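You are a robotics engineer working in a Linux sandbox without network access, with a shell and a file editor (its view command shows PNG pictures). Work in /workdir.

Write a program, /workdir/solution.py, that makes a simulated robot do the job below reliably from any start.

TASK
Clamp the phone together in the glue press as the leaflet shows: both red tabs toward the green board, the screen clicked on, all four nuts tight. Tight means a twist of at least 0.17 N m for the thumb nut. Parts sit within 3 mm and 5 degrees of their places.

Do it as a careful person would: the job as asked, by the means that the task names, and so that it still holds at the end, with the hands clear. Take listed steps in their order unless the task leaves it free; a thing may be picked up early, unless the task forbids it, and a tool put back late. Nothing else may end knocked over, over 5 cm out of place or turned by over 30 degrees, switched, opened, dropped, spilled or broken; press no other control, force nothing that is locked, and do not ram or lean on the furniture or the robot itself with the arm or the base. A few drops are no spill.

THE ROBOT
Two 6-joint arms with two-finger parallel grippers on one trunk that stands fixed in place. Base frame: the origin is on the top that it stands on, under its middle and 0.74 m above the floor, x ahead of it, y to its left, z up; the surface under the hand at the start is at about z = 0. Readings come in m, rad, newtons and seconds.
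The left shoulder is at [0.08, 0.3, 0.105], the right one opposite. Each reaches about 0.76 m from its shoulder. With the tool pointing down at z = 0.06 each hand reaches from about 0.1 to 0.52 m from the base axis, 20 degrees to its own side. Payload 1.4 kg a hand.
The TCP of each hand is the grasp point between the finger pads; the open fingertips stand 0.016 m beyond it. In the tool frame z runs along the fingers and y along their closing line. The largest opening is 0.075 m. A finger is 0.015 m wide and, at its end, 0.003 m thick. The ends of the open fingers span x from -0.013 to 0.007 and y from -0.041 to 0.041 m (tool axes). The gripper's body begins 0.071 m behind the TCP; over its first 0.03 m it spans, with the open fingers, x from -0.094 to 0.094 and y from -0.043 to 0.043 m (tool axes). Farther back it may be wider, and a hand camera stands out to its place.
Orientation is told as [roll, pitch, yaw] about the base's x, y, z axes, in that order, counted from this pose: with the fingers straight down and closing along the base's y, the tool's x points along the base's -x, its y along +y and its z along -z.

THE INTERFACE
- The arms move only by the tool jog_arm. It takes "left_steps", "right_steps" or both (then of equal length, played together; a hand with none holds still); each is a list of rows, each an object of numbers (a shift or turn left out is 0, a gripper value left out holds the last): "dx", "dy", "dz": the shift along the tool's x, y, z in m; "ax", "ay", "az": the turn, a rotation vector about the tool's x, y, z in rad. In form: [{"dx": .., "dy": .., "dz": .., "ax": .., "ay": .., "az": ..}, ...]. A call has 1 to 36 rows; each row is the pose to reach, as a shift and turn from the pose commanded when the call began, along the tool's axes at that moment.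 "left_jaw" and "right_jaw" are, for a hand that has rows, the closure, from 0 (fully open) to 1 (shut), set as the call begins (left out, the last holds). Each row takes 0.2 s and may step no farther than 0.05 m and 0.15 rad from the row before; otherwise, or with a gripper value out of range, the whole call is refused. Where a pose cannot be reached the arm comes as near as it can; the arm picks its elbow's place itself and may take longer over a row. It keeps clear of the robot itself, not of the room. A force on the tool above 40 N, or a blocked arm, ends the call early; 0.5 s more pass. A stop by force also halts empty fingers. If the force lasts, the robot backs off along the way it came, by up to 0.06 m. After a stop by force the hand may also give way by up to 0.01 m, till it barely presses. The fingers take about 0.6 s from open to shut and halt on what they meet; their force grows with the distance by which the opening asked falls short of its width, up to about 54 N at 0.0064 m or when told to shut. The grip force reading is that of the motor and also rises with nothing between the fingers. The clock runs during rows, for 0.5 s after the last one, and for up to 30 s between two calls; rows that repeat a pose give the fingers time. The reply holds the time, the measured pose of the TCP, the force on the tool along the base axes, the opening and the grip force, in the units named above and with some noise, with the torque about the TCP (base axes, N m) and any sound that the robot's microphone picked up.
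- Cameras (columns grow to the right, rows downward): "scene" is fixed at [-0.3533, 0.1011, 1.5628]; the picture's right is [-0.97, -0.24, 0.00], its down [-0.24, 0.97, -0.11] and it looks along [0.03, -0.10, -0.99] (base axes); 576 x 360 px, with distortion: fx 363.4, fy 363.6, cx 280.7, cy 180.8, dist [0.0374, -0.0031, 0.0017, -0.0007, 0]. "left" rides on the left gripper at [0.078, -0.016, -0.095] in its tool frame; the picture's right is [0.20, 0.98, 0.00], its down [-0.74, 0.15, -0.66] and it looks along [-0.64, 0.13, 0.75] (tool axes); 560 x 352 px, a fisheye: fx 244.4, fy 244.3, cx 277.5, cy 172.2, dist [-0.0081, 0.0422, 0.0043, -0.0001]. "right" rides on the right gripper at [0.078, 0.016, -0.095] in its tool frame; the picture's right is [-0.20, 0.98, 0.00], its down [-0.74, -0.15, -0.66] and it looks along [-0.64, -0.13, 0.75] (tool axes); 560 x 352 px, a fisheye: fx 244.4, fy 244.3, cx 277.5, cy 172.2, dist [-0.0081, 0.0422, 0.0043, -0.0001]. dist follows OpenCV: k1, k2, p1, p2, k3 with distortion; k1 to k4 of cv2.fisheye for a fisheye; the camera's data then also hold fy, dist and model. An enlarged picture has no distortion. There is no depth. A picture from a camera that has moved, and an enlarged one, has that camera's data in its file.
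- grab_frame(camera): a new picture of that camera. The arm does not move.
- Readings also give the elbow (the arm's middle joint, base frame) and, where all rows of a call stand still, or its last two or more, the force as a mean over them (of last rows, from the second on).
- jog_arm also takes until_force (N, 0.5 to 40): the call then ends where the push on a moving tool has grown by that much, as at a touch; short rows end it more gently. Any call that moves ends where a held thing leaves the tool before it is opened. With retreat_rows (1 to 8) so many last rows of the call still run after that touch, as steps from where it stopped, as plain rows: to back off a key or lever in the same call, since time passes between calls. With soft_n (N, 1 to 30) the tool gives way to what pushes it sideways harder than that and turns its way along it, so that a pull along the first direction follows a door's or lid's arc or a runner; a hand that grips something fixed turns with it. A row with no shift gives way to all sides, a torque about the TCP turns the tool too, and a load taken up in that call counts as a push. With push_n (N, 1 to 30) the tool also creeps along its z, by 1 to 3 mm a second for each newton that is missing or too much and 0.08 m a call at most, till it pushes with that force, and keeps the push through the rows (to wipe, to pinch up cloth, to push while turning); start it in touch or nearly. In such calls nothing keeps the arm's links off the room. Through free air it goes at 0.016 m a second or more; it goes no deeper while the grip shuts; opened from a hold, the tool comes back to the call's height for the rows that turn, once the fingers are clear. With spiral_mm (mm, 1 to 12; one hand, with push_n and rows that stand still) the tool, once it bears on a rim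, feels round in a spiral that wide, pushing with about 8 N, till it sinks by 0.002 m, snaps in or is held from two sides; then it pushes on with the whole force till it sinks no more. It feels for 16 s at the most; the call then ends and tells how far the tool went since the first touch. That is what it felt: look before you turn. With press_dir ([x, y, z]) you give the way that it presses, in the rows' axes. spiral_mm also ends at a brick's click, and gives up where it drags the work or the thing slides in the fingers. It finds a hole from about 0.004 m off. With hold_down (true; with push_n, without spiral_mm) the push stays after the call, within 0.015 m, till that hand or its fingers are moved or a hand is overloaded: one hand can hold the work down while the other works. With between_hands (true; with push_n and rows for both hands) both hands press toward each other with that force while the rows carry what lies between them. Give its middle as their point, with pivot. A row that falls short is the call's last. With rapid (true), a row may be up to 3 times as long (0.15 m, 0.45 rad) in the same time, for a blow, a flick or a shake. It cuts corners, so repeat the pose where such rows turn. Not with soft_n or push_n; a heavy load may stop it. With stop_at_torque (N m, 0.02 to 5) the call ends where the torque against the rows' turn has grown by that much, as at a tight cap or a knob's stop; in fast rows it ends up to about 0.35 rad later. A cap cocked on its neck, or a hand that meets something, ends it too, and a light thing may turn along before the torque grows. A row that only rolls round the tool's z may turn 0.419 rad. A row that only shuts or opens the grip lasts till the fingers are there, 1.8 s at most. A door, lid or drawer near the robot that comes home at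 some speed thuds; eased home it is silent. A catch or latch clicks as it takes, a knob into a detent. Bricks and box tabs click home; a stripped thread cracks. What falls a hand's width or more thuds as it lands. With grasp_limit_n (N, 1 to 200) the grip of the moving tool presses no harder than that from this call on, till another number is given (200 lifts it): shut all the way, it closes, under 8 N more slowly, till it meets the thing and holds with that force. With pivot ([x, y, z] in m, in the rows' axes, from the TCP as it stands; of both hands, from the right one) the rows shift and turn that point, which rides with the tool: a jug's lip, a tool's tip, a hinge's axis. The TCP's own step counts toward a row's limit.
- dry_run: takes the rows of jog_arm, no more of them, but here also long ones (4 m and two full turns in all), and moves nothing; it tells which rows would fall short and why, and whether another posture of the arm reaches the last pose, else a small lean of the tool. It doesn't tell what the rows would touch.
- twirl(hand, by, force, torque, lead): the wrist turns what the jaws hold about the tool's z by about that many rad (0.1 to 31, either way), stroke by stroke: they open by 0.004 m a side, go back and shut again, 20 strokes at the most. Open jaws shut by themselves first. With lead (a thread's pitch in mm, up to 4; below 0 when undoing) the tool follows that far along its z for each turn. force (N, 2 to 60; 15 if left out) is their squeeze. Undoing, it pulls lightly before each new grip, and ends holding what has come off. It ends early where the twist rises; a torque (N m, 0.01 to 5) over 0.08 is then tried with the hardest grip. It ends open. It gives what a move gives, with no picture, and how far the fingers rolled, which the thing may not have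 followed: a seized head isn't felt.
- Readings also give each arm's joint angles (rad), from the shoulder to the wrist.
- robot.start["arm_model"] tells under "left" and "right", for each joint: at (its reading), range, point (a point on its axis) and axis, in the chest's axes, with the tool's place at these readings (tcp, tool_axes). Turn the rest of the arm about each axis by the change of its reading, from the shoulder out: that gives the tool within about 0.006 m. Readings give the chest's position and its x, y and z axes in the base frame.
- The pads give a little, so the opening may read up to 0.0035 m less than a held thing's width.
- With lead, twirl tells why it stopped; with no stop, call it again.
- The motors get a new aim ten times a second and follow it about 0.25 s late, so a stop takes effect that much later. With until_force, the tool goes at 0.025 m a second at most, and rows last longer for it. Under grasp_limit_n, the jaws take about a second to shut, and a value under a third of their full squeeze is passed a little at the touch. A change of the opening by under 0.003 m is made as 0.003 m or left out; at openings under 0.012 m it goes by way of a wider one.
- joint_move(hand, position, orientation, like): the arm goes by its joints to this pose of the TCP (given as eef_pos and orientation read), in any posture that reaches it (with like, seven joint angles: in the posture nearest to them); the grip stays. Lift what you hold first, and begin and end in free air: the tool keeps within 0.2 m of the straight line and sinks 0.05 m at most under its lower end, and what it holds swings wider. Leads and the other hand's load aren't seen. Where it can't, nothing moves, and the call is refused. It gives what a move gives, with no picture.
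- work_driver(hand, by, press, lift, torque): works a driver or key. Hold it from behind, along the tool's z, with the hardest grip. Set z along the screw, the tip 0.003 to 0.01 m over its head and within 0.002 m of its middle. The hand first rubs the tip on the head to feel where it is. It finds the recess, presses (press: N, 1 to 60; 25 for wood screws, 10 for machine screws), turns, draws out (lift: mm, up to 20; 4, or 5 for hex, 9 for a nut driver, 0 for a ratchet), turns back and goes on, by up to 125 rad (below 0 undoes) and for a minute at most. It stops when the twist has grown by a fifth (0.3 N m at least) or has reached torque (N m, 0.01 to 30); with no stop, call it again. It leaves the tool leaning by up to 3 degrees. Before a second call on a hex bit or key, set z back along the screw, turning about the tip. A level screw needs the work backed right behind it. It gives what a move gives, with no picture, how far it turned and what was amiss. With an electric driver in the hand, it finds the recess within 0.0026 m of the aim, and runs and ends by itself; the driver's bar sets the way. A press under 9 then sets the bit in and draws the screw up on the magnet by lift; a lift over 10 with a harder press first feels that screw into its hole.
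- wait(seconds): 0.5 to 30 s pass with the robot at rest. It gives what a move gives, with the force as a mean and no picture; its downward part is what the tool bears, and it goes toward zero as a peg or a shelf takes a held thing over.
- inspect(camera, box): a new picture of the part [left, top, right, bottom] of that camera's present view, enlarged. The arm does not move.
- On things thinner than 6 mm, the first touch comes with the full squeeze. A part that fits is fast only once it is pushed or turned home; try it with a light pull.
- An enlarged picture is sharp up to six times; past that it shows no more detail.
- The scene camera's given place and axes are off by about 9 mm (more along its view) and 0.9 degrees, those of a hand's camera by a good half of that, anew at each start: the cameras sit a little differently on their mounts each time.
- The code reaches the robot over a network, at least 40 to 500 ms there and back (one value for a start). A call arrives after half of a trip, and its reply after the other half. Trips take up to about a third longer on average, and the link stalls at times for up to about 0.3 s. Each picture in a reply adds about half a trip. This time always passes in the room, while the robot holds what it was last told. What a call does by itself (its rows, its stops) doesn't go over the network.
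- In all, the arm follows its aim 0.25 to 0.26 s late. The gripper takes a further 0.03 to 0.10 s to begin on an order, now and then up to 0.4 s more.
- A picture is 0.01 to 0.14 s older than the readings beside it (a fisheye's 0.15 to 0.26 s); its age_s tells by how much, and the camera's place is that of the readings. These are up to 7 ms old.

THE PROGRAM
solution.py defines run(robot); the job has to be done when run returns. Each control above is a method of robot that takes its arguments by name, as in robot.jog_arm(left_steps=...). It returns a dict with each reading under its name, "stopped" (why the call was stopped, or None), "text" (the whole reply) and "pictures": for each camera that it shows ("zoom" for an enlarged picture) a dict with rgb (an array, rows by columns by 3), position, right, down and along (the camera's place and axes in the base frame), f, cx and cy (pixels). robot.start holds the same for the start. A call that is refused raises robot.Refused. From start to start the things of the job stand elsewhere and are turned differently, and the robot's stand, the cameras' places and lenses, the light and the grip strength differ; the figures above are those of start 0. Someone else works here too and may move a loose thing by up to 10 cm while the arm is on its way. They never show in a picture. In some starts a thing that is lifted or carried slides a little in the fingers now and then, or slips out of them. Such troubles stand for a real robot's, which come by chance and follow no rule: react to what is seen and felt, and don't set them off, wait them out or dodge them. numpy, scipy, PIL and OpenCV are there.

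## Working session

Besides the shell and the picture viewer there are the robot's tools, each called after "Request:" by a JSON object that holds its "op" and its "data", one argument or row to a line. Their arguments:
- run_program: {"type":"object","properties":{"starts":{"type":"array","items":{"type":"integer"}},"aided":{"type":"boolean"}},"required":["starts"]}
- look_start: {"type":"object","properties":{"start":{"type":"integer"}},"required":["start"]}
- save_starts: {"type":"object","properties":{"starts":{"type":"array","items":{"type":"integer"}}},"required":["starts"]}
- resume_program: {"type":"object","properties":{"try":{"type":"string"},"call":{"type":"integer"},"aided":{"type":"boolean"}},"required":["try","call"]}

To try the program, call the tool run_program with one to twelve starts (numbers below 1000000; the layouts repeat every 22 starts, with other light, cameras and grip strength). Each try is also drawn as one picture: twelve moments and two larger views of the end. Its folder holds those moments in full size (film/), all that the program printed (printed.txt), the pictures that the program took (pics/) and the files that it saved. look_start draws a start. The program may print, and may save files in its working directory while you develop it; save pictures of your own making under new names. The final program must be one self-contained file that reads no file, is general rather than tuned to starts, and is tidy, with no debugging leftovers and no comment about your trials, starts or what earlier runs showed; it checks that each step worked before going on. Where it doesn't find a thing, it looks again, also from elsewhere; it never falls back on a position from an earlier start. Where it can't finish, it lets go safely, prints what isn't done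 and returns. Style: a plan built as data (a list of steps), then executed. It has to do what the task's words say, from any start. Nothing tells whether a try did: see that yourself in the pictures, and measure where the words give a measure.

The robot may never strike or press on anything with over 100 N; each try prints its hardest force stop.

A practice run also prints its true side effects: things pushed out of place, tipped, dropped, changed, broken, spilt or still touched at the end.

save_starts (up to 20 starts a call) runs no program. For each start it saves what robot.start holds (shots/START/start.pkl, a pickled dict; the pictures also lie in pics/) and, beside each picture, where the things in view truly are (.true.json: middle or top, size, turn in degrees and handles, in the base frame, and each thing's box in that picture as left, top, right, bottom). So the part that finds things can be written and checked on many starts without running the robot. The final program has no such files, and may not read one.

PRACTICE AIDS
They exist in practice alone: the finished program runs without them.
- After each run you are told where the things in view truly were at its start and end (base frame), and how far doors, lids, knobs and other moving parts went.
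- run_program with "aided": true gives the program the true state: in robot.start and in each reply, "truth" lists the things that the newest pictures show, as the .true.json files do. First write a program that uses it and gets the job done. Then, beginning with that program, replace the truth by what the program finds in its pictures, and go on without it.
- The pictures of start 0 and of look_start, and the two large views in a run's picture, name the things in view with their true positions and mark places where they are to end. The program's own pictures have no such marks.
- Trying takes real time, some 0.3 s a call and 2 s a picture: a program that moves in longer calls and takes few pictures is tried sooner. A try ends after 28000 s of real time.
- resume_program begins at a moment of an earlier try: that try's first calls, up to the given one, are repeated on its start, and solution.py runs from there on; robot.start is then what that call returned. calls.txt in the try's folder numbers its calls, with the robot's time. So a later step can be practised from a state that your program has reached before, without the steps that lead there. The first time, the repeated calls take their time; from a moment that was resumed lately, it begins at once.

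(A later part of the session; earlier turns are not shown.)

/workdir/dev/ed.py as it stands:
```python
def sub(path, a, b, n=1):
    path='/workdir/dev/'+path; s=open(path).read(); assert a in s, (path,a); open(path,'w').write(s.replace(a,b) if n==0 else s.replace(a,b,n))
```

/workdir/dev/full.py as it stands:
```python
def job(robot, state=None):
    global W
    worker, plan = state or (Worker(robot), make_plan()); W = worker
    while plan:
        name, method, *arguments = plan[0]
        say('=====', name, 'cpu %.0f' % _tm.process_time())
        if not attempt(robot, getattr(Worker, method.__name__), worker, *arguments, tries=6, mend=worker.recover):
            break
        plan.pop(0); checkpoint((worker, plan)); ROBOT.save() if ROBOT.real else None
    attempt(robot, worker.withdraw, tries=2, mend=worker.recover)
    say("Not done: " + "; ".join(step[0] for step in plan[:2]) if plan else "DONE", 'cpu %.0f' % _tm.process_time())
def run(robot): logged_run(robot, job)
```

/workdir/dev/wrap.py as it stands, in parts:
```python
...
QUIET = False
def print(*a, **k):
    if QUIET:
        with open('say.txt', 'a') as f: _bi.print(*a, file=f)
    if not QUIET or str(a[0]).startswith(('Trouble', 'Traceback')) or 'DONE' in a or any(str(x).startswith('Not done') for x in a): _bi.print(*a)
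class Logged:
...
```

```bash
cd /workdir/dev; python - <<'E'
from ed import sub
sub('wrap.py', """    if not QUIET or str(a[0]).startswith(('Trouble', 'Traceback')) or 'DONE' in a or any(str(x).startswith('Not done') for x in a): _bi.print(*a)""",
"""    text = ' '.join(map(str, a))
    if not QUIET or text.startswith(('Trouble', 'Traceback')) or 'DONE' in text or 'Not done' in text: _bi.print(text[:1500] if QUIET else text)""")
E
cd ..; dev/build.sh dev/full.py; python tmp/undef.py solution.py; cat dev/p0_geom.py dev/p1_model.py dev/p2_parts.py
```

```text
undefined set()
unused {'persistent_id', 'resumed_run', 'persistent_load', '__getattr__'}
unknown attrs set()
unread attrs {'owner'}
"""Assemble the phone in the glue press, step by step as the leaflet shows.

Every part has a small solid model whose edges are fitted to the pictures. The press is the
reference: each picture of it also refines a model of the errors in that arm's readings.
Poses are 4 x 4 matrices in the robot's base frame; lengths are in m unless they are marked mm.
"""
import contextlib
import functools
import itertools
import random
import re

import cv2
import numpy as np
from scipy.spatial import ConvexHull
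from scipy.spatial.transform import Rotation

MM = 0.001
HANDS = ("left", "right")
DOWN = np.diag([-1.0, 1.0, -1.0])
# Weighs a step's turn like the shift that it causes a little way off.
LEVER = np.array([1, 1, 1, 0.05, 0.05, 0.05])


class Trouble(Exception):
    """Something did not work as planned."""


# ---------------------------------------------------------------- poses

def rotation(vector):
    return cv2.Rodrigues(np.asarray(vector, float))[0]


def rotation_vector(matrix):
    return cv2.Rodrigues(np.ascontiguousarray(matrix[:3, :3]))[0].ravel()


def nearest_rotation(matrix):
    left, _, right = np.linalg.svd(matrix)
    return left @ right


def frame(position=(0, 0, 0), axes=None):
    pose = np.eye(4)
    pose[:3, 3] = position
    if axes is not None:
        pose[:3, :3] = axes
    return pose


def flat(x=0.0, y=0.0, z=0.0, yaw=0.0):
    return frame((x, y, z), rotation((0, 0, yaw)))


def inverse(pose):
    return frame(-pose[:3, :3].T @ pose[:3, 3], pose[:3, :3].T)


def carry(pose, points):
    return np.asarray(points) @ pose[:3, :3].T + pose[:3, 3]


def nudged(pose, step):
    """The pose shifted, and turned about its own origin, along the outer axes."""
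    return frame(pose[:3, 3] + step[:3], rotation(step[3:]) @ pose[:3, :3])


def gap(pose, origin):
    """The step that nudges origin onto pose."""
    return np.r_[pose[:3, 3] - origin[:3, 3], rotation_vector(pose[:3, :3] @ origin[:3, :3].T)]


def moving_with(point, pose):
    """The matrix that turns a nudge of the pose into the nudge of a point that rides on it."""
    return np.block([[np.eye(3), np.cross(point - pose[:3, 3], np.eye(3))], [np.zeros((3, 3)), np.eye(3)]])


def raised(pose, height):
    return flat(z=height) @ pose


def yaw_of(pose):
    return np.arctan2(pose[1, 0], pose[0, 0])


def spun(pose, point, angle):
    """The pose turned about the upright through the point."""
    return flat(*point, angle) @ frame(-point) @ pose


def levelled(pose):
    return flat(*pose[:3, 3], yaw_of(pose))


def wrapped(angle, turn=2 * np.pi):
    return (angle + turn / 2) % turn - turn / 2


def tilt_of(pose):
    return np.arccos(np.clip(abs(pose[2, 2]), 0, 1))


def norm(vector):
    return np.linalg.norm(vector, axis=-1)


def off_line(points, start, end):
    """How far the points are from the line that runs from start to end."""
    share = np.clip((points - start) @ (end - start) / norm(end - start) ** 2, 0, 1)
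    return norm(points - start - share[:, None] * (end - start))


def unit(vector):
    return vector / np.maximum(norm(vector), 1e-12)[..., None]


# ---------------------------------------------------------------- solid models

class Solid:
    """A convex piece, given by its corners in mm.

    edges tells which of its edges pictures show well: "outline", "upper" (the outline without
    its foot), "top" (the rim of its upper face) or "none". A solid that is not opaque is only a
    mark on another one.
    """

    def __init__(self, corners, colour, edges="outline", opaque=True):
        self.corners = np.array(corners, float) * MM
        self.colour, self.edges, self.opaque = colour, edges, opaque
        self.hull = ConvexHull(self.corners)
        self.planes = np.unique(self.hull.equations.round(7), axis=0)

    def edge_list(self):
        """Each edge as its two ends and the normals of the two faces that meet there."""
        normals = self.hull.equations[:, :3]
        for face, corners in enumerate(self.hull.simplices):
            for k, other in enumerate(self.hull.neighbors[face]):
                first, second = normals[face], normals[other]
                if self.edges == "top":
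                    wanted = first[2] > 0.9999 >= second[2]
                else:
                    wanted = self.edges != "none" and face < other and first @ second < 0.99999
                    wanted &= self.edges == "outline" or min(first[2], second[2]) > -0.9
                if wanted:
                    yield *self.corners[np.delete(corners, k)], first, second


class Model:
    """Solids joined to one rigid thing, with points sampled along their edges."""

    def __init__(self, solids, spacing=2.0):
        self.solids = solids
        opaque = [s for s in solids if s.opaque]
        self.planes = np.vstack([s.planes for s in opaque])
        self.first_plane = np.cumsum([0] + [len(s.planes) for s in opaque[:-1]])
        self.solid_colours = np.array([s.colour for s in opaque])
        self.corners = np.vstack([s.corners for s in opaque])
        self.low, self.high = self.corners.min(0), self.corners.max(0)
        self.middle = (self.low + self.high) / 2
        self.radius = norm(self.corners - self.middle).max()
        rows, colours = [], []
        for index, solid in enumerate(solids):
            for a, b, first, second in solid.edge_list():
                length = norm(b - a)
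                count = max(1, int(length / MM / spacing)) if length > 0.25 * spacing * MM else 0
                inward = [np.cross(n, b - a) / length for n in (first, second)]
                inward = [d * -np.sign(d @ n) for d, n in zip(inward, (second, first))]
                for share in (np.arange(count) + 0.5) / max(count, 1):
                    rows.append(np.r_[a + share * (b - a), (b - a) / length, first, second,
                                      inward[0], inward[1], solid.edges == "top", index])
                    colours.append(solid.colour)
        rows = np.array(rows).reshape(-1, 20)
        self.points, self.tangents = rows[:, 0:3], rows[:, 3:6]
        self.normals, self.inward = (rows[:, 6:9], rows[:, 9:12]), (rows[:, 12:15], rows[:, 15:18])
        self.rim, self.owner, self.colours = rows[:, 18] > 0, rows[:, 19].astype(int), np.array(colours)
        shell = np.vstack([self.corners, self.points])
        self.shell = shell[np.unique(np.round(shell / (3 * MM)), axis=0, return_index=True)[1]]

    def cast(self, eye, rays):
        """For rays from eye (own frame): the way to the first hit in ray lengths, and its colour."""
        slope = (rays @ self.planes[:, :3].T).astype(np.float32)
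        slope[slope == 0] = 1e-12
        way = -(self.planes[:, :3] @ eye + self.planes[:, 3]).astype(np.float32) / slope
        enter = np.maximum.reduceat(np.where(slope < 0, way, -np.inf), self.first_plane, axis=1)
        leave = np.minimum.reduceat(np.where(slope > 0, way, np.inf), self.first_plane, axis=1)
        enter[(enter > leave) | (enter <= 0)] = np.inf
        return enter.min(1), self.solid_colours[enter.argmin(1)]

    def distance(self, points):
        """At least how far each point (own frame) is from the solids; below zero inside."""
        outside = points @ self.planes[:, :3].T + self.planes[:, 3]
        return np.maximum.reduceat(outside, self.first_plane, axis=1).min(1)


def clearance(first, first_pose, second, second_pose):
    """About how far two models are apart, up to 0.08 m; below zero where they overlap."""
    least = 0.08
    between = inverse(second_pose) @ first_pose
    for model, other, pose in ((first, second, between), (second, first, inverse(between))):
        points = carry(pose, model.shell)
        points = points[np.all((points > other.low - least) & (points < other.high + least), axis=1)]
        least = other.distance(points).min(initial=least)
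    return least


def rectangle(length, width, x=0.0, y=0.0, round_by=0.0):
    centres = [(x + sx * (length / 2 - round_by), y + sy * (width / 2 - round_by))
               for sx, sy in ((1, 1), (-1, 1), (-1, -1), (1, -1))]
    if not round_by:
        return np.array(centres)
    return np.array([np.add(c, round_by * np.array([np.cos(a), np.sin(a)]))
                     for k, c in enumerate(centres) for a in (k + np.linspace(0, 1, 6)) * np.pi / 2])


def octagon(length, width, cut):
    return np.vstack([rectangle(length, width - 2 * cut), rectangle(length - 2 * cut, width)])


def circle(diameter, x=0.0, y=0.0, sides=16):
    angles = np.arange(sides) * 2 * np.pi / sides
    radius = diameter / (1 + np.cos(np.pi / sides))
    return np.c_[x + radius * np.cos(angles), y + radius * np.sin(angles)]


def layers(*outlines):
    """Corners from (outline, height) pairs."""
    return np.vstack([np.c_[outline, np.full(len(outline), z)] for outline, z in outlines])


def prism(outline, bottom, top, colour, edges="outline"):
    return Solid(layers((outline, bottom), (outline, top)), colour, edges)


def slab(length, width, bottom, top, round_by, colour, edges="outline"):
    """A box whose upper and upright edges are rounded."""
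    turns = np.array([0, 0.4, 0.7, 1]) * np.pi / 2
    insets, drops = round_by * (1 - np.cos(turns)), round_by * (1 - np.sin(turns))
    rings = [(octagon(length - 2 * i, width - 2 * i, 0.6 * round_by), top - d) for i, d in zip(insets, drops)]
    return Solid(layers((rings[0][0], bottom), *rings), colour, edges)


def mark(outline, height, colour):
    return Solid(layers((outline, height), (outline, height + 0.02)), colour, "top", opaque=False)


# ---------------------------------------------------------------- the things of the job

SIGNS = tuple(itertools.product((1, -1), repeat=2))
STUD_X, STUD_Y, PIN_X, PIN_Y = 36.0, 47.05, 72.8, 22.0
PHONE_LENGTH, TIP = 124.0, 16.0


def peg(width, tip_width, x, y, bottom, neck, top, colour="steel", edges="upper"):
    shaft, tip = circle(width, x, y), circle(tip_width, x, y)
    return Solid(layers((shaft, bottom), (shaft, neck), (tip, top)), colour, edges)


def press_solids():
    yield slab(200, 125, 0, 12, 2.7, "blue", "upper")
    yield slab(92, 42.1, 12, 19.9, 1.2, "black")
    for sx, sy in SIGNS:
        yield mark(circle(9, 90 * sx, 53.1 * sy), 12.05, "steel")
        yield peg(4.6, 2.8, PIN_X * sx, PIN_Y * sy, 12, 19.1, 22.1)
        yield peg(5.5, 4.1, STUD_X * sx, STUD_Y * sy, 12, 58.35, 59.05)


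def stop_solids():
    wall = [(-9.7, 0), (-9.7, 26), (8.3, 26), (10.2, 22), (10.2, 0)]
    ear = [(37.85, 0), (37.85, 26), (31.9, 26), (30, 22), (30, 0)]
    yield Solid([(x, y, z) for x in (-37.85, 37.85) for y, z in wall], "orange")
    for side in (1, -1):
        yield Solid([(side * x, y, z) for y in (10.2, 22.1) for x, z in ear], "orange")
        yield mark(circle(5.6, side * PIN_Y, 0), 26, "hole")


def body_solids():
    yield prism(rectangle(PHONE_LENGTH, 58.6, round_by=8.15), 0, 1.3, "black", "none")
    for side in (1, -1):
        yield prism(rectangle(108, 2.2, y=28.2 * side), 0, 6.5, "steel", "none")
        yield prism(rectangle(2.2, 43, x=60.9 * side), 0, 6.5, "steel", "none")
    yield mark(rectangle(PHONE_LENGTH, 58.6, round_by=8.15), 6.5, "rim")
    yield mark(rectangle(119.6, 54.2, round_by=5.9), 6.5, "inside")
    yield mark(rectangle(33.5, 50.6, 39.05), 3.5, "green")


def battery_solids():
    yield prism(rectangle(65, 36), 0, 4.5, "dark", "none")
    yield mark(rectangle(64.1, 35.3), 4.5, "black")
    yield mark(rectangle(12.45, 18.1, 25.95), 4.75, "red")


def screen_solids():
    yield prism(rectangle(PHONE_LENGTH, 58.1, round_by=7.6), 0, 1.9, "black")
    yield mark(rectangle(14.4, 18.35, 47), 2.1, "red")


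def plate_solids():
    yield prism(rectangle(123, 58.1), 0, 6, "steel", "none")
    yield mark(rectangle(122, 57.5), 6, "grey")
    yield prism(circle(11.7), 6, 14.4, "black", "upper")
    yield peg(17.7, 15.7, 0, 0, 14.4, 25.4, 26.4, "black", "outline")


def bar_solids():
    yield prism(rectangle(120, 17.8), 0, 10.1, "red")
    for side in (1, -1):
        yield mark(circle(7.3, side * STUD_Y, 0), 10.1, "hole")


def nut_solids():
    yield prism(circle(14), 0, 3.6, "steel", "none")
    yield prism(circle(23.6, sides=24), 3.6, 14, "brass")
    yield mark(circle(6.6), 14, "hole")


class Kind:
    """A sort of thing. Lengths are in mm, and the fingers close along the thing's own y.

    colours are those that it is found by; the first shows as a patch of about that area around
    spot. symmetry tells how often it fits in a full turn (0: round). The fingers squeeze it
    with that many newtons where it has that width, with their tips at that height over its foot.
    """

    def __init__(self, name, solids, colours, spot, area, symmetry, width=0.0, tips=0.0, squeeze=0.0,
                 round_grip=False, spacing=1.5):
        self.name, self.model = name, Model(list(solids), spacing)
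        self.colours, self.spot, self.area = colours, np.array(spot) * MM, area * MM ** 2
        self.symmetry, self.round_grip = symmetry, round_grip
        self.width, self.tips, self.squeeze = width * MM, tips * MM, squeeze
        self.patch = np.vstack([solid.corners for solid in self.model.solids if solid.colour == colours[0]])
        self.length = self.model.high[0] - self.model.low[0]

    def span(self, grip):
        """How wide it is between the fingers in this grip. It is taken by its ends only to be moved aside."""
        return self.width if self.round_grip or abs(grip[1, 1]) > 0.7 else self.length


PRESS = Kind("glue press", press_solids(), ("blue",), (0, 0, 12), 21000, 2, spacing=2.0)
LEAFLET = Kind("leaflet", [Solid(layers((rectangle(420, 193), 0), (rectangle(420, 2, y=39), 265)), "grey")],
               ("grey",), (0, 0, 130), 80000, 2, spacing=6.0)
STOP = Kind("end stop", stop_solids(), ("orange",), (0, 2, 20), 2200, 1, 19.9, 8, 45)
BODY = Kind("phone body", body_solids(), ("green", "inside"), (39, 0, 3.5), 1100, 1, 58.6, 1.2, 25)
BATTERY = Kind("battery", battery_solids(), ("red", "black"), (26.1, 0, 4.5), 240, 1, 36.1, 0.8, 25)
SCREEN = Kind("screen", screen_solids(), ("red", "black"), (47, 0, 2), 260, 1, 58.1, -1.5, 20)
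PAD = Kind("pad", [slab(122, 56.9, 0, 7.8, 1.5, "green")], ("green",), (0, 0, 7), 7000, 2, 56.9, 1.5, 15)
PLATE = Kind("pressure plate", plate_solids(), ("black", "grey"), (0, 0, 20), 330, 2, 17.7, 11, 45, True)
BAR = Kind("clamp bar", bar_solids(), ("red",), (0, 0, 8), 2400, 2, 17.8, 1.2, 50)
NUT = Kind("thumb nut", nut_solids(), ("brass",), (0, 0, 11), 500, 0, 23.6, 3.5, 30, True, spacing=1.0)
STOCK = {STOP: 2, BODY: 1, BATTERY: 1, SCREEN: 1, PAD: 1, PLATE: 1, BAR: 2, NUT: 4}


def finger_section(height, front, back, inner, outer, opening, side):
    return [(x, side * (opening / 2 + y), TIP - height) for x in (front, back) for y in (inner, outer)]


@functools.lru_cache(maxsize=None)
def hand_model(opening, tips_only=False):
    """The gripper in its tool frame, opened by that many mm."""
    sections = [(0, 5.5, -4.3, 0.1, 2.2), (1, 6, -5.5, -0.2, 2.6), (21, 6.4, -23.3, 0.05, 5.9),
                (42, 8, -39, 1, 13), (62, 10, -66, 3, 23), (76, 12, -96, 3, 26)]
    solids = []
    for side in (1, -1):
        rings = [finger_section(*section, opening, side) for section in sections]
        solids.append(Solid(rings[0] + rings[1] + rings[2], "black", "upper"))
        if not tips_only:
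            solids += [Solid(lower + upper, "black") for lower, upper in zip(rings[2:], rings[3:])]
    if tips_only:
        return Model(solids, 0.7)
    solids += [prism(rectangle(110, 124, -41), -100, -60, "black"), prism(rectangle(34, 64, 80), -116, -90, "black"),
               prism(circle(76, -44, sides=8), -150, -100, "black"), prism(circle(140, -44, sides=8), -280, -150, "black")]
    return Model(solids, 3.0)
```

```bash
cd /workdir; cat dev/p3_vision.py
```

```text
# ---------------------------------------------------------------- pictures

HUES = {"red": (357, 13, 0.5), "orange": (24, 10, 0.6), "brass": (45, 11, 0.56),
        "green": (130, 35, 0.3), "blue": (224, 19, 0.27)}
SHADES = {*HUES, "black", "inside", "grey"}
GLOSSY = ["red", "orange"]
TABLE_COLOUR = np.array([165, 155, 130], np.float32)


def ramp(value, low, high):
    return np.clip((value - low) / (high - low), 0, 1)


class View:
    """One picture, with its colours scaled by balance, where its camera stood, and what rides on that."""

    def __init__(self, picture, pose, balance=1.0, riders=()):
        self.image = cv2.GaussianBlur(picture["rgb"].astype(np.float32) * np.float32(balance), (0, 0), 0.7)
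        self.f, self.centre = picture["f"], np.array([picture["cx"], picture["cy"]]) - 0.5
        self.fisheye = picture["dist"] if picture.get("model") == "fisheye" else None
        self.pose, self.riders = pose, riders
        self.size = np.array(self.image.shape[1::-1])
        self.hsv = cv2.cvtColor(self.image, cv2.COLOR_RGB2HSV)
        self.shades = {}

    def pixels(self, plane):
        """Pixels of points on the plane at unit distance before the camera."""
        if self.fisheye is not None:
            plane = fisheye_bend(plane, self.fisheye)
        return plane * self.f + self.centre

    def project(self, points):
        local = carry(inverse(self.pose), points)
        return self.pixels(local[..., :2] / np.maximum(local[..., 2:], 1e-4))

    def at_height(self, pixels, height):
        """The points at that height which these pixels show."""
        plane = (pixels - self.centre) / self.f
        if self.fisheye is not None:
            table = np.tan(np.linspace(0, 1.4, 200))
            bent = fisheye_bend(table[:, None], self.fisheye)[:, 0]
            plane = unit(plane) * np.interp(norm(plane), bent, table)[..., None]
        rays = plane @ self.pose[:3, :2].T + self.pose[:3, 2]
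        return self.pose[:3, 3] + rays * (height - self.pose[2, 3]) / np.minimum(rays[..., 2:], -1e-3)

    def scale(self, point):
        """Pixels to a metre of level ground near that point."""
        origin, *steps = self.project(point + MM * np.array([[0, 0, 0], [1, 0, 0], [0, 1, 0]]))
        return np.sqrt(abs(np.linalg.det(steps - origin))) / MM

    def shows(self, pixels, margin=2):
        inside = np.all((pixels > margin) & (pixels < self.size - 1 - margin), axis=-1)
        return inside if self.fisheye is None else inside & (norm(pixels - self.centre) < 1.12 * self.f)

    def with_riders(self, scene):
        return [*scene, *((rider, self.pose @ place) for rider, place in self.riders)]

    def shade(self, colour):
        """How much each pixel looks like that colour, from 0 to 1."""
        if colour not in self.shades:
            hue, saturation, value = np.moveaxis(self.hsv, 2, 0)
            if colour in HUES:
                middle, spread, least = HUES[colour]
                shade = (ramp(np.abs(wrapped(hue - middle, 360)), spread * 1.2, spread * 0.8)
                         * ramp(saturation, least - 0.08, least + 0.08) * ramp(value, 18, 30))
            elif colour == "black":
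                shade = ramp(value, 75, 50) * ramp(saturation * value, 24, 14)
            elif colour == "inside":
                shade = ramp(value, 105, 75) * ramp(saturation * value, 40, 25)
            elif colour == "grey":
                warmth = (self.image[..., 0] - self.image[..., 2]) / np.maximum(value, 1)
                shade = ramp(value, 60, 85) * ramp(saturation, 0.3, 0.2) * ramp(warmth, 0.14, 0.08)
            else:
                shade = (ramp(np.abs(hue - 42), 30, 20) * ramp(np.abs(saturation - 0.27), 0.22, 0.16)
                         * ramp(value, 45, 65))
            self.shades[colour] = shade.astype(np.float32)
        return self.shades[colour]


def camera_pose(picture):
    return frame(picture["position"], nearest_rotation(np.c_[picture["right"], picture["down"], picture["along"]]))


def colour_balance(picture):
    """The scaling that gives the table in this picture its standard colour."""
    view = View(picture, camera_pose(picture))
    pixels = view.project(table_grid(0.01))
    pixels = pixels[view.shows(pixels)][None]
    (hue, saturation, value), colours = sample(view.hsv, pixels)[0].T, sample(view.image, pixels)[0]
    warm = (np.abs(hue - 45) < 45) & (saturation < 0.5) & (value > 0.6 * np.percentile(value, 70))
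    return TABLE_COLOUR / np.median(colours[warm] if warm.sum() > 50 else colours, axis=0)


def table_grid(step):
    """Points on the part of the table where the hands can work."""
    x, y = np.meshgrid(np.arange(-0.06, 0.57, step), np.arange(-0.54, 0.54, step))
    return np.c_[x.ravel(), y.ravel(), np.zeros(x.size)]


def fisheye_bend(plane, dist):
    radius = np.maximum(norm(plane), 1e-9)
    angle = np.arctan(radius)
    return plane * (angle * np.polyval([*dist[::-1], 1], angle ** 2) / radius)[..., None]


def sample(image, pixels):
    pixels = pixels.astype(np.float32)
    return cv2.remap(image, pixels[..., 0], pixels[..., 1], cv2.INTER_LINEAR, borderMode=cv2.BORDER_REPLICATE)


def first_hits(camera, plane, scene):
    """Depth and colour of what the rays through these points meet first; scene holds (model, pose)."""
    rays = np.c_[plane, np.ones(len(plane))]
    depth, colour = np.full(len(rays), np.inf), np.full(len(rays), "", "U8")
    for model, pose in scene:
        local = inverse(pose) @ camera
        eye, turned = local[:3, 3], rays @ local[:3, :3].T
        near = np.flatnonzero(norm(np.cross(unit(turned), model.middle - eye)) < model.radius)
        if len(near):
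            way, met = model.cast(eye, turned[near])
            closer = way < depth[near]
            depth[near[closer]], colour[near[closer]] = way[closer], met[closer]
    return depth, colour


def visible_edges(view, model, pose, scene):
    """The model's edge points that the view should show: index, place and outward normal."""
    local = inverse(view.pose) @ pose
    eye = inverse(local)[:3, 3]
    facing = [np.sum(n * unit(eye - model.points), 1) for n in model.normals]
    grazing = (np.sum(model.normals[0] * model.normals[1], 1) < 0.5) & (np.maximum(*facing) < 0.15) & np.isin(model.colours, GLOSSY)
    index = np.flatnonzero(np.where(model.rim, facing[0] > 0.15, ((facing[0] > 0) != (facing[1] > 0)) & ~grazing))
    points = carry(local, model.points[index])
    plane = points[:, :2] / np.maximum(points[:, 2:], 1e-4)
    keep = (points[:, 2] > 0.02) & view.shows(view.pixels(plane), 4)
    index, points, plane = index[keep], points[keep], plane[keep]

    def seen(directions):
        turned = directions @ local[:3, :3].T
        return turned[:, :2] - plane * turned[:, 2:]

    along = seen(model.tangents[index])
    normal = unit(along[:, ::-1] * [1, -1])
    inward = np.where((facing[0][index] > 0)[:, None], model.inward[0][index], model.inward[1][index])
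    normal *= -np.sign(np.sum(normal * seen(inward), 1))[:, None]
    side = normal * 2.5 / view.f
    depth, colour = first_hits(view.pose, np.vstack([plane, plane + side, plane - side]), [(model, pose)])
    depth, colour = depth.reshape(3, -1), colour.reshape(3, -1)
    keep = (depth[0] > points[:, 2] - 1.5 * MM) & (norm(along) > 0.2)
    keep &= model.rim[index] & (colour[1] != model.colours[index]) | ~model.rim[index] & (
        (colour[1] != model.colours[index]) & (depth[1] > points[:, 2] - 8 * MM))
    scene = view.with_riders(scene)
    if scene:
        depth, colour = first_hits(view.pose, np.vstack([plane + 2 * side, plane - 2 * side]), scene)
        keep &= depth.reshape(2, -1).min(0) > points[:, 2] - 1.5 * MM
        keep &= colour[:len(plane)] != model.colours[index]
    return index[keep], plane[keep], normal[keep]


def match_edges(view, model, pose, scene, reach):
    """Looks up to reach pixels across each visible edge point for that edge in the picture.

    Gives the points' indices, their normals, how far out the edge lies and how clear it is.
    """
    index, plane, normal = visible_edges(view, model, pose, scene)
    if not len(index):
        return index, normal, np.zeros(0), np.zeros(0)
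    steps = np.arange(-reach - 4, reach + 5)
    pixels = view.pixels(plane[:, None] + normal[:, None] * steps[:, None] / view.f)
    profile = sample(view.image, pixels)
    change = np.zeros(profile.shape[:2])
    change[:, 1:-1] = norm(profile[:, 2:] - profile[:, :-2]) / 2
    score = change / (change + 0.08 * norm(profile) + 3)
    for colour in set(model.colours[index]) & SHADES:
        rows = model.colours[index] == colour
        shade = sample(view.shade(colour), pixels[rows])
        fall = np.zeros(shade.shape)
        fall[:, 4:-4] = (shade[:, :-8] + shade[:, 1:-7] + shade[:, 2:-6]
                         - shade[:, 8:] - shade[:, 7:-1] - shade[:, 6:-2]) / 3
        score[rows] *= (0.12 if reach > 4 else 0.25 if colour in HUES else 0.5) + np.maximum(fall, 0)
    peak = (change >= np.roll(change, 1, 1)) & (change > np.roll(change, -1, 1)) & (change > 1.5)
    score *= peak * view.shows(pixels, 1) * (np.abs(steps) <= reach) * np.exp(-0.5 * (steps / reach) ** 2)
    rows, best = np.arange(len(index)), np.clip(score.argmax(1), 1, len(steps) - 2)
    before, at, after = (change[rows, best + k] for k in (-1, 0, 1))
    offset = steps[best] + np.clip(0.5 * (before - after) / np.minimum(before - 2 * at + after, -1e-6), -0.5, 0.5)
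    return index, normal, offset, np.minimum(score[rows, best] / 0.25, 1)


class Fit:
    """A fitted pose: the share and number of edge points that agree, their weight, and its information matrix."""

    def __init__(self, pose, support, count, weight, information):
        self.pose, self.support, self.count, self.weight, self.information = pose, support, count, weight, information


def fit_pose(views, model, start, spread, scene=(), reaches=(12, 6, 3, 2), expected=None):
    """Moves the model from start until its edges lie on the pictures' edges.

    spread is how far the pose may lie from the expected one: six standard deviations along the
    outer axes, or a covariance matrix.
    """
    pose, expected = start, start if expected is None else expected
    prior = np.linalg.inv(spread) if np.ndim(spread) == 2 else np.diag(1 / np.square(spread))
    for reach in reaches:
        slopes, offsets, clarity = [], [], []
        for view in views:
            index, normal, offset, clear = match_edges(view, model, pose, scene, reach)
            world = carry(pose, model.points[index])
            local = carry(inverse(view.pose), world)
            pull = np.c_[normal, -np.sum(normal * local[:, :2], 1) / local[:, 2]] * view.f / local[:, 2:]
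            pull = pull @ view.pose[:3, :3].T
            slopes.append(np.c_[pull, np.cross(world - pose[:3, 3], pull)])
            offsets.append(offset)
            clarity.append(clear)
        slopes, offsets, clarity = np.vstack(slopes), np.concatenate(offsets), np.concatenate(clarity)
        step, rest = np.zeros(6), offsets
        for width in np.geomspace(reach * 1.5, max(1.2, reach * 0.35), 6):
            weight = clarity * np.maximum(1 - (rest / width) ** 2, 0) ** 2 / max(1.0, reach * 0.4) ** 2
            information = slopes.T @ (slopes * weight[:, None])
            step = np.linalg.solve(information + prior, slopes.T @ (weight * offsets) + prior @ gap(expected, pose))
            rest = offsets - slopes @ step
        pose = nudged(pose, step)
    agree = (np.abs(rest) < 1.3) & (clarity > 0.25)
    strain = gap(pose, expected)
    weight = np.sum(agree * clarity * (1 - 0.3 * rest ** 2)) - 0.5 * strain @ prior @ strain
    return Fit(pose, agree.sum() / max(len(agree), 1), int(agree.sum()), weight, information)


def fit_closely(views, model, pose, spread, scene, far=4 * MM):
    """The best of several fits that begin at the pose and around it, and find edges up to far from it."""
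    camera = views[0].pose
    reach = int(np.clip(far * views[0].f / norm(pose[:3, 3] - camera[:3, 3]), 10, 45))
    shifts = np.vstack([np.zeros(3), np.eye(3), -np.eye(3)]) * [0.5 * far, 0.5 * far, far] @ camera[:3, :3].T
    fits = [fit_pose(views, model, frame(shift) @ pose, spread, scene, (*first, 8, 5, 3, 2), pose)
            for shift, first in [(shifts[0], (reach, reach, reach // 2))] + [(shift, (reach // 2,)) for shift in shifts]]
    return max(fits, key=lambda fit: fit.weight)


def likeness(view, kind, pose, scene, probe, shifts=np.zeros((1, 2))):
    """How well the kind's colours end at its edges, from -1 to 1, for each shift in the picture."""
    index, plane, normal = visible_edges(view, kind.model, pose, scene)
    across = normal * max(2.6 / view.f, probe / norm(pose[:3, 3] - view.pose[:3, 3]))
    total = np.zeros(len(shifts))
    for colour in kind.colours:
        rows = np.flatnonzero(kind.model.colours[index] == colour)
        rows = rows[::len(rows) // 50 + 1]
        if len(rows) > 5:
            inner, outer = (sample(view.shade(colour), view.pixels(plane[rows] + side * across[rows]) + shifts[:, None])
                            for side in (-1, 1))
            total += (inner - outer).mean(1)
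    return total / len(kind.colours)


def patches(view, kind):
    """The outlines of patches that have the kind's first colour and about its size."""
    mask = (view.shade(kind.colours[0]) > 0.5).astype(np.uint8)
    count, labels, stats, centres = cv2.connectedComponentsWithStats(mask)
    for label in 1 + np.flatnonzero(stats[1:, cv2.CC_STAT_AREA] > 15):
        point = view.at_height(centres[label], kind.spot[2])
        area = stats[label, cv2.CC_STAT_AREA] / view.scale(point) ** 2
        steep = unit(view.pose[:3, 3] - point)[2] > 0.45
        if steep and -0.09 < point[0] < 0.64 and abs(point[1]) < 0.6 and 0.25 < area / kind.area < 5:
            yield cv2.convexHull(np.argwhere(labels == label)[:, ::-1].astype(np.int32))


def guesses(view, kind, outline, height, scene):
    """Level poses at that height for a thing whose spot lies within the outline, best first."""
    step = max(2 * MM, kind.model.radius / 22)
    middle = view.at_height(outline[:, 0].mean(0), height + kind.spot[2])
    stride = max(1, int(step * view.scale(middle)))
    mask = cv2.fillConvexPoly(np.zeros(view.size[::-1], np.uint8), outline, 1)
    places = np.vstack([np.argwhere(mask[::stride, ::stride])[:, ::-1] * stride, outline[:1, 0]]).astype(float)
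    turns = np.arange(0, 2 * np.pi / kind.symmetry, 2 * step / kind.model.radius) if kind.symmetry else [0.0]
    found = []
    for yaw in turns:
        scores = likeness(view, kind, flat(*middle, yaw) @ frame(-kind.spot), scene, 1.3 * step,
                          places - view.project(middle))
        for _ in range(STOCK.get(kind, 1)):
            best = scores.argmax()
            point = view.at_height(places[best], height + kind.spot[2])
            found.append((scores[best], flat(*point, yaw) @ frame(-kind.spot)))
            scores = np.where(norm(places - places[best]) < 8 * stride, -1, scores)
    return [pose for score, pose in sorted(found, key=lambda pair: -pair[0]) if score > 0.25]


def refit(view, kind, pose, scene, shift, turn, tilt=None):
    """Fits a thing that lies within about that shift and turn of the pose; None if it isn't there."""
    tilt = turn if tilt is None else tilt
    distance = norm(pose[:3, 3] - view.pose[:3, 3])
    reach = int(np.clip(1.5 * np.hypot(shift, turn * kind.model.radius) * view.f / distance, 4, 40))
    reaches = [r for r in (reach, reach * 2 // 3, reach // 3) if r > 3] + [3, 2]
    spread = [shift] * 3 + [tilt, tilt, turn if kind.symmetry else 0.001]
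    fit = fit_pose([view], kind.model, pose, spread, scene, reaches)
    fit.likeness = likeness(view, kind, fit.pose, scene, 1.5 * MM)[0]
    sharpness = min(1, view.scale(fit.pose[:3, 3]) * MM / 1.2)
    fit.merit = fit.count * (fit.support - 0.4) * fit.likeness * sharpness
    return fit if fit.support > 0.5 and fit.count > 15 and fit.likeness > 0.3 else None


def fit_resting(view, kind, pose, scene, shift=3 * MM):
    """Fits a thing in a close picture: level, unless it clearly leans. None if it isn't there."""
    turn = 0.04 if kind.symmetry else 0.001
    level = fit_closely([view], kind.model, levelled(pose), [shift] * 3 + [0.012, 0.012, turn], scene)
    leaning = fit_closely([view], kind.model, pose, [2 * shift] * 3 + [0.15, 0.15, 2 * turn], scene, 8 * MM)
    fit = leaning if leaning.weight > 1.12 * level.weight + 3 and leaning.support > level.support - 0.05 else level
    good = fit.support > 0.55 and fit.count > 20 and likeness(view, kind, fit.pose, scene, 1.5 * MM)[0] > 0.25
    return fit if good else None


def alike(kind, pose, other, shift, turn):
    """Whether two poses of a thing are the same but for that shift and turn."""
    step = gap(pose, other)
    yaw = wrapped(yaw_of(pose) - yaw_of(other), 2 * np.pi / kind.symmetry) if kind.symmetry else 0
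    return norm(step[:3]) < shift and abs(yaw) < turn and norm(pose[:3, 2] - other[:3, 2]) < turn


def plainly_shows(view, kind, pose, scene):
    """Whether a thing in that pose would show large enough, from above, and mostly uncovered."""
    middle = carry(pose, kind.model.middle)
    if not view.shows(view.project(carry(pose, kind.spot)), 8) or unit(view.pose[:3, 3] - middle)[2] < 0.6:
        return False
    edges = len(visible_edges(view, kind.model, pose, scene)[0])
    return view.scale(middle) * MM > 0.7 and edges > 0.15 * len(kind.model.points)


def heights_behind(view, outline, scene):
    """The heights at which a thing that shows within the outline may lie on the scene's things."""
    local = carry(inverse(view.pose), view.at_height(np.vstack([outline[:, 0], outline[:, 0].mean(0)]), 0))
    plane = local[:, :2] / local[:, 2:]
    depth = first_hits(view.pose, plane, scene)[0]
    met = np.isfinite(depth)
    heights = carry(view.pose, np.c_[plane, np.ones(len(plane))][met] * depth[met, None])[:, 2]
    return np.arange(0.019, heights.max(initial=0) + 0.007, 0.012)


def detect(view, kind, scene, height=7 * MM, skip=lambda point: False):
    """Fits of the things of this kind that the view may show, best first; but not at points to skip."""
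    found = []
    for outline in patches(view, kind):
        levels = [height, *heights_behind(view, outline, scene)]
        if any(all(map(skip, view.at_height(outline[:, 0], level + kind.spot[2]))) for level in levels):
            continue
        for level in levels:
            tried = []
            for pose in guesses(view, kind, outline, level, scene):
                if len(tried) < 2 + STOCK.get(kind, 1) and not any(alike(kind, pose, other, 0.012, 0.35) for other in tried):
                    tried.append(pose)
                    found.append(refit(view, kind, pose, scene, 5 * MM, 0.07))
    return sorted(filter(None, found), key=lambda fit: -fit.merit)


class Print:
    """The print on a flat thing's top face, learned from one picture, to find its pose where its edges hardly show."""

    def __init__(self, view, model, fit, scene):
        x, y = np.meshgrid(*(np.arange(model.low[k] + 1.5 * MM, model.high[k] - 1.5 * MM, 0.33 * MM) for k in (0, 1)))
        self.points = np.dstack([x, y, np.full(x.shape, model.high[2])])
        self.face, self.clear = self.read(view, fit.pose), self.uncovered(view, fit.pose, scene)
        self.merit = fit.count * self.clear.mean()

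    def read(self, view, pose):
        return np.log(sample(view.hsv, view.project(carry(pose, self.points)))[..., 2] + 10)

    def uncovered(self, view, pose, scene):
        local = carry(inverse(view.pose) @ pose, self.points).reshape(-1, 3)
        plane = local[:, :2] / local[:, 2:]
        clear = (first_hits(view.pose, plane, view.with_riders(scene))[0] > local[:, 2] - 2 * MM) & view.shows(view.pixels(plane))
        return cv2.erode(clear.reshape(self.points.shape[:2]).astype(np.uint8), np.ones((19, 19))) > 0

    @staticmethod
    def pattern(face, blur):
        """The face's detail of about that size, with its contrast evened out."""
        detail = cv2.GaussianBlur(face, (0, 0), blur) - cv2.GaussianBlur(face, (0, 0), 2.5 * blur)
        return detail / np.sqrt(cv2.GaussianBlur(detail ** 2, (0, 0), 10) + 0.03 ** 2)

    def sharpen(self, view, fit, scene):
        """Moves the fit to where the view shows the print, or lowers its support if the view doesn't show it."""
        pose, clear = fit.pose, self.clear & self.uncovered(view, fit.pose, scene)
        prior = np.diag((LEVER / (3 * MM)) ** 2)
        if clear.mean() < 0.25:
            return
        for blur in (6, 6, 6, 3.5, 3.5, 3.5, 2, 2, 2, 1.3, 1.3, 1.3):
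            wanted, nudges = self.pattern(self.face, blur)[clear], np.diag(0.1 * MM * blur / LEVER)
            seen, *moved = (self.pattern(self.read(view, nudged(pose, step)), blur)[clear] for step in (np.zeros(6), *nudges, *-nudges))
            slopes = (np.array(moved[:6]) - moved[6:]).T / (2 * np.diag(nudges))
            weight = 1 / (1 + 4 * (wanted - seen) ** 2) / blur ** 2
            pose = nudged(pose, np.linalg.solve(slopes.T @ (slopes * weight[:, None]) + prior,
                                                slopes.T @ (weight * (wanted - seen)) + prior @ gap(fit.pose, pose)))
        agreement = np.corrcoef(seen, wanted)[0, 1]
        say('  print', round(agreement, 2), round(clear.mean(), 2), mm(gap(pose, fit.pose)))
        if agreement > 0.75:
            fit.pose, fit.support = pose, max(fit.support, agreement)
        else:
            fit.support *= 0.75
```

```bash
cd /workdir; cat dev/p4_arm.py
```

```text
# ---------------------------------------------------------------- one arm

JOINTS = [0, 1, 3, 4, 5, 6]
FRICTION = np.array([0.002, 0.0045, 0.003, 0.007, 0.01, 0.008])
SHAKE = np.array([0.008, 0.012, 0.012, 0.026, 0.03, 0.03])
# Joint offsets, joint gains, the arm's base and the camera's mount.
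ERROR_SPREAD = np.r_[[0.03] * 6, [0.01] * 6, 0.03, 0.03, 0.001, 0.002, 0.002, 0.015, 0.006, 0.006, 0.009, [0.012] * 3]
SIGHTING_NOISE = np.diag(np.square([0.0005] * 3 + [0.003] * 3))
WIDEST, TOUCH = 0.075, 14.0
ROW_KEYS = ("dx", "dy", "dz", "ax", "ay", "az")


class Arm:
    """An arm's kinematics, the errors of its readings, and its plain moves.

    Joint angles are always readings. chain gives the pose that is read with them; camera and tool
    give the true poses, as far as the errors are known.
    """

    def __init__(self, robot, hand, sounds):
        start, model = robot.start, robot.start["arm_model"][hand]
        chest = np.array(start["chest position"])
        self.robot, self.hand, self.side = robot, hand, 1 if hand == "left" else -1
        self.points, self.axes = np.array(model["point"])[JOINTS] + chest, unit(np.array(model["axis"])[JOINTS])
        self.home = np.array(model["at"])[JOINTS]
        self.lowest, self.highest = (np.array(model["range"])[JOINTS] + [0.04, -0.04]).T
        self.lowest[2] = 0.6
        self.tcp = frame(model["tcp"] + chest, nearest_rotation(np.array(model["tool_axes"]).T))
        self.sounds, self.drag = sounds, [0.06]
        self.read(start)
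        self.command = self.chain(self.joints)[0]
        self.mount = inverse(self.command) @ camera_pose(start["pictures"][hand])
        self.fingers = inverse(self.mount)
        self.balance = colour_balance(start["pictures"][hand])
        self.sightings, self.calibrated, self.parked = [], False, False
        self.load, self.grip, self.first_grip = None, None, None
        self.spread = ERROR_SPREAD.copy()
        self.set_errors(np.zeros(len(ERROR_SPREAD)))

    # Kinematics

    def skeleton(self, joints):
        """The pose that is read at these joint angles, and the places and axes of the joints."""
        turned, shift, points, axes = np.eye(3), np.zeros(3), np.zeros((6, 3)), np.zeros((6, 3))
        for k, change in enumerate(joints - self.home):
            points[k], axes[k] = turned @ self.points[k] + shift, turned @ self.axes[k]
            turned = turned @ rotation(self.axes[k] * change)
            shift = points[k] - turned @ self.points[k]
        return frame(shift, turned) @ self.tcp, points, axes

    def chain(self, joints):
        """The pose that is read at these joint angles, and its slope by each of them."""
        pose, points, axes = self.skeleton(joints)
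        (a, b, c), (x, y, z) = axes.T, (pose[:3, 3] - points).T
        return pose, np.array([b * z - c * y, c * x - a * z, a * y - b * x, a, b, c])

    def set_errors(self, errors):
        self.errors = errors
        self.base, self.true_mount = nudged(np.eye(4), errors[12:18]), self.mount @ nudged(np.eye(4), errors[18:])

    def flange(self, joints):
        pose, slopes = self.chain(joints + self.errors[:6] + self.errors[6:12] * (joints - self.home))
        return self.base @ pose, slopes

    def camera(self, joints=None):
        return self.flange(self.joints if joints is None else joints)[0] @ self.true_mount

    def tool(self, joints=None):
        return self.camera(joints) @ self.fingers

    def rest(self, swing):
        """The joint angles of the arm drawn in, and swung outward by that angle."""
        return np.array([swing * self.side * self.axes[0, 2], 0.1, 1.85, 1.45, np.pi / 2, 0])

    def spare(self, joints):
        """How far the joints are from the ends of their ranges."""
        return np.minimum(joints - self.lowest, self.highest - joints).min()

    def azimuth(self, point):
        return np.arctan2(*(point - self.points[0])[1::-1])

    def nearest(self, goal, seed=None):
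        """The joint angles that bring the tool as near to the pose as their ranges allow."""
        if seed is None:
            azimuth = self.azimuth(goal[:3, 3] - 0.044 * goal[:3, 0])
            roll = wrapped(yaw_of(goal[:3, :3] @ DOWN) - azimuth)
            seed = np.array([azimuth * self.axes[0, 2], 0.5, 1.4, 1.2, np.pi / 2, roll * self.axes[5, 2]])
        joints, to_tool = np.clip(seed, self.lowest, self.highest), self.true_mount @ self.fingers
        for _ in range(16):
            flange, slopes = self.flange(joints)
            miss, slopes = gap(goal, flange @ to_tool) * LEVER, slopes * LEVER[:, None]
            for _ in range(3):
                step = np.linalg.solve(slopes.T @ slopes + 1e-6 * np.eye(6), slopes.T @ miss)
                held = (joints <= self.lowest) & (step < -1e-9) | (joints >= self.highest) & (step > 1e-9)
                if not held.any():
                    break
                slopes[:, held] = 0
            joints = np.clip(joints + step / max(1, np.abs(step).max() / 0.4), self.lowest, self.highest)
            if np.abs(step).max() < 2e-4:
                break
        return joints

    def solve(self, goal, seed=None):
        """The joint angles for a true pose of the tool, or None where it is out of reach."""
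        joints = self.nearest(goal, seed)
        return joints if norm(gap(goal, self.tool(joints)) * LEVER) < 0.15 * MM else None

    def learn(self, seen, information, press):
        """Refines the errors from a fit of the press, made with the camera where it is believed to be."""
        weight = np.linalg.inv(4 * np.linalg.inv(information + np.eye(6)) + SIGHTING_NOISE)
        self.sightings.append((self.joints, inverse(self.camera()) @ seen, weight))
        self.relearn(press)

    def relearn(self, press):
        for _ in range(3):
            normal, pull = np.diag(self.spread ** -2.0), -self.errors / self.spread ** 2
            for joints, relative, weight in self.sightings:
                flange, slopes = self.flange(joints)
                camera = flange @ self.true_mount
                seen = camera @ relative
                slopes = moving_with(seen[:3, 3], flange) @ slopes
                slopes = np.hstack([slopes, slopes * (joints - self.home), moving_with(seen[:3, 3], self.base),
                                    moving_with(seen[:3, 3], camera) @ np.kron(np.eye(2), camera[:3, :3])])
                miss = gap(press, seen)
                weight = weight / max(1, miss @ weight @ miss / 20)
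                normal, pull = normal + slopes.T @ weight @ slopes, pull + slopes.T @ weight @ miss
            self.set_errors(self.errors + np.linalg.solve(normal, pull))

    # Readings and pictures

    def read(self, reply):
        """Takes the joint angles from a reply, sharpened by its finer reading of the pose."""
        self.reply, self.opening = reply, reply[self.hand + "_gripper_width"]
        self.listen(reply)
        joints = np.array(reply[self.hand + "_joint angles"])[JOINTS]
        axes = Rotation.from_euler("xyz", reply[self.hand + "_orientation"]).as_matrix() @ DOWN
        pose, slopes = self.chain(joints)
        trust = np.array([8, 8, 8, 0.7, 0.7, 0.7])
        miss, slopes = gap(frame(reply[self.hand + "_eef_pos"], axes), pose) * trust, slopes * trust[:, None]
        self.joints = joints + np.linalg.solve(slopes.T @ slopes + np.eye(6), slopes.T @ miss)

    def listen(self, reply):
        self.sounds += re.findall("snap|pop|crack", str(reply.get("heard")))
        return reply

    def twist(self):
        """The torque against a clockwise turn of the upright hand, with the wrist's own drag in it."""
        return self.reply[self.hand + "_ft_torque"][2]

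    def holds(self):
        return -5 * MM < self.opening - self.load.kind.span(self.grip) < 4 * MM

    def look(self, points=None):
        """A picture from this hand: all that it sees, or enlarged around the points."""
        riders = [(hand_model(round(self.opening / MM)), self.fingers)]
        if points is None:
            picture = self.listen(self.robot.grab_frame(camera=self.hand))["pictures"][self.hand]
            return View(picture, self.camera(), self.balance, riders)
        whole = View(self.robot.start["pictures"][self.hand], self.camera())
        local = carry(inverse(whole.pose), points)
        plane = np.clip(local[:, :2] / np.maximum(local[:, 2:], 1e-3), -1.0, 1.0)
        middle, half = (plane.max(0) + plane.min(0)) / 2, max(0.3, np.ptp(plane, axis=0).max() / 2 * 1.06)
        low, high = whole.pixels(middle + np.array([[-half, 0], [half, 0]]))
        row = np.clip((low[1] + high[1]) / 2, 8, whole.size[1] - 8)
        box = np.clip([low[0], row - 8, high[0], row + 8], 0, np.tile(whole.size, 2))
        reply = self.listen(self.robot.inspect(camera=self.hand, box=[int(round(edge)) for edge in box]))
        return View(reply["pictures"]["zoom"], self.camera(), self.balance, riders)

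    def find_fingers(self, views):
        """Fits the open fingertips, which stand still in the pictures while the background changes."""
        tips = hand_model(round(self.opening / MM), tips_only=True)
        bright = np.percentile([view.image for view in views], 85, axis=0)
        camera = frame(self.true_mount[:3, 3], self.mount[:3, :3])
        still = View({**self.robot.start["pictures"][self.hand], "rgb": bright}, camera)
        spread = [8 * MM] * 3 + [0.006] * 3
        fits = [fit_pose([still], tips, frame(np.multiply(shift, 8 * MM)), spread, (), (12, 8, 5, 3, 2), np.eye(4))
                for shift in itertools.product((0, 1, -1), repeat=3)]
        best = max(fits, key=lambda fit: fit.count)
        if best.support < 0.6:
            raise Trouble(f"the {self.hand} camera does not show its fingers")
        self.fingers = inverse(camera) @ best.pose
        sharp = self.look(carry(self.tool(), tips.corners))
        sharp.pose, sharp.riders = camera, ()
        self.fingers = inverse(camera) @ fit_pose([still, sharp], tips, best.pose, spread, (), (5, 3, 2), np.eye(4)).pose
        self.mount = frame(inverse(self.fingers)[:3, 3], self.mount[:3, :3])
        self.spread[18:21], self.errors[18:21] = MM, 0

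    def body(self, joints=None):
        """The hand and what it holds, as (model, pose) pairs."""
        tool = self.tool(joints)
        held = [(self.load.kind.model, tool @ self.grip)] if self.load else []
        return [(hand_model(round(self.opening / MM)), tool)] + held

    # Moves

    def steps(self, poses):
        """The rows that command these poses, as a call's argument."""
        steps = [gap(inverse(self.command) @ pose, np.eye(4)) for pose in poses]
        return {self.hand + "_steps": [dict(zip(ROW_KEYS, map(float, step))) for step in steps]}

    def would_follow(self, path):
        """Whether the robot, which keeps clear of itself, says that it would follow these joint angles."""
        with contextlib.suppress(self.robot.Refused):
            return "fall short" not in self.robot.dry_run(**self.steps([self.chain(joints)[0] for joints in path]))["text"]
        return True

    def play(self, path, **options):
        """Commands each of these joint angles for a row. Returns whether no stop ended that."""
        poses = [self.chain(joints)[0] for joints in path]
        rows = []
        for before, pose in zip([self.command] + poses, poses):
            step = gap(pose, before)
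            count = int(max(norm(step[:3]) / 0.047, norm(step[3:]) / 0.145) / (3 if "rapid" in options else 1)) + 1
            rows += [nudged(before, step * (k + 1) / count) for k in range(count)]
        for first in range(0, len(rows), 36):
            self.read(self.robot.jog_arm(**self.steps(rows[first:first + 36]), **options))
            self.command = rows[first:first + 36][-1]
            stopped = self.reply["stopped"]
            if stopped:
                say('  STOP', self.reply[self.hand + '_contact_force'], self.reply[self.hand + '_ft_torque'], self.opening)
                self.relax()
            if self.load and not self.holds():
                raise Trouble(f"the {self.load.kind.name} is not in the fingers")
            if stopped:
                return False
        return True

    def relax(self):
        """Commands the pose in which the arm stands. That ends any push, and makes the command known again."""
        self.command = self.chain(self.joints)[0]
        with contextlib.suppress(self.robot.Refused):
            self.read(self.robot.joint_move(hand=self.hand, position=self.reply[self.hand + "_eef_pos"],
                                            orientation=self.reply[self.hand + "_orientation"],
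                                            like=self.reply[self.hand + "_joint angles"]))

    def push(self, force):
        """Presses straight down with that force for a while."""
        down = self.tool()[:3, :3].T @ (0, 0, -1)
        self.read(self.robot.jog_arm(**{self.hand + "_steps": [{"dz": 0.0}] * 14}, push_n=force, press_dir=down.tolist()))
        say('  push', force, self.reply[self.hand + '_contact_force'])
        self.relax()

    def jaw(self, opening, **options):
        return {self.hand + "_jaw": float(np.clip(1 - opening / WIDEST, 0, 1)), **options}

    def lead(self, goal, start=None):
        """The command that brings each joint from start to the goal in spite of its friction."""
        return goal + FRICTION * np.clip((goal - (self.joints if start is None else start)) / 0.002, -1, 1)

    def trace(self, path, rest=3, **options):
        """Goes from the first of these joint angles through the others, and rests some rows at the last."""
        commands = [self.lead(b, a) for a, b in zip(path, path[1:])]
        return self.play(commands + commands[-1:] * rest, **options)

    def feel_round(self, goal, radius=3.5 * MM):
        """Circles about joint angles that lie a little deeper than the hand can go, so that its load finds its guides."""
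        shares = np.linspace(0.2, 1, 31)
        shifts = [flat(yaw=8 * np.pi * share)[:3, 0] * share * radius for share in shares]
        self.trace([self.joints, goal, *(self.nearest(frame(shift) @ self.tool(goal), goal) for shift in shifts), goal])

    def glide(self, goal, stride=3 * MM, **options):
        """Goes slowly and straight to these joint angles. Returns the tool's remaining gap to them."""
        count = int(norm(gap(self.tool(goal), self.tool()) * LEVER) / stride) + 1
        end = self.lead(goal)
        self.play([end + (self.joints - goal) * (count - k - 1) / count for k in range(count)] + [end] * 2, **options)
        return gap(self.tool(goal), self.tool())

    def reach(self, goal, stride=3 * MM, tolerance=2 * MM):
        """Glides until it touches something. The joints' friction can feel like that, so it goes on while it gains."""
        miss = gap(self.tool(goal), self.tool())
        for _ in range(3):
            before, miss = norm(miss[:3]), self.glide(goal, stride, until_force=TOUCH)
            if norm(miss[:3]) < tolerance or norm(miss[:3]) > before - MM:
                break
        return miss

    def rise(self, height):
        self.glide(self.nearest(raised(self.tool(), height), self.joints), 5 * MM)

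    def shift_jaws(self, opening, **options):
        """Opens or shuts the fingers while the arm holds its command."""
        self.read(self.robot.jog_arm(**{self.hand + "_steps": [{"dz": 0.0}] * 2}, **self.jaw(opening, **options)))

    def settle(self, goal, shake=SHAKE, tolerance=0.6 * MM, tries=3):
        """Comes to rest at these joint angles, with a dying shake that frees the joints' friction."""
        swings = [goal + shake * size * (-1) ** k for k, size in enumerate(np.linspace(1, 0.28, 6))]
        for _ in range(tries):
            if not self.play([joints for joints in swings for _ in range(2)] + [goal] * 3):
                raise Trouble("the hand met something")
            miss = gap(self.chain(goal)[0], self.chain(self.joints)[0])
            size = norm(miss * LEVER)
            self.command = nudged(self.command, -miss * 0.3)
            if size < tolerance:
                return
```

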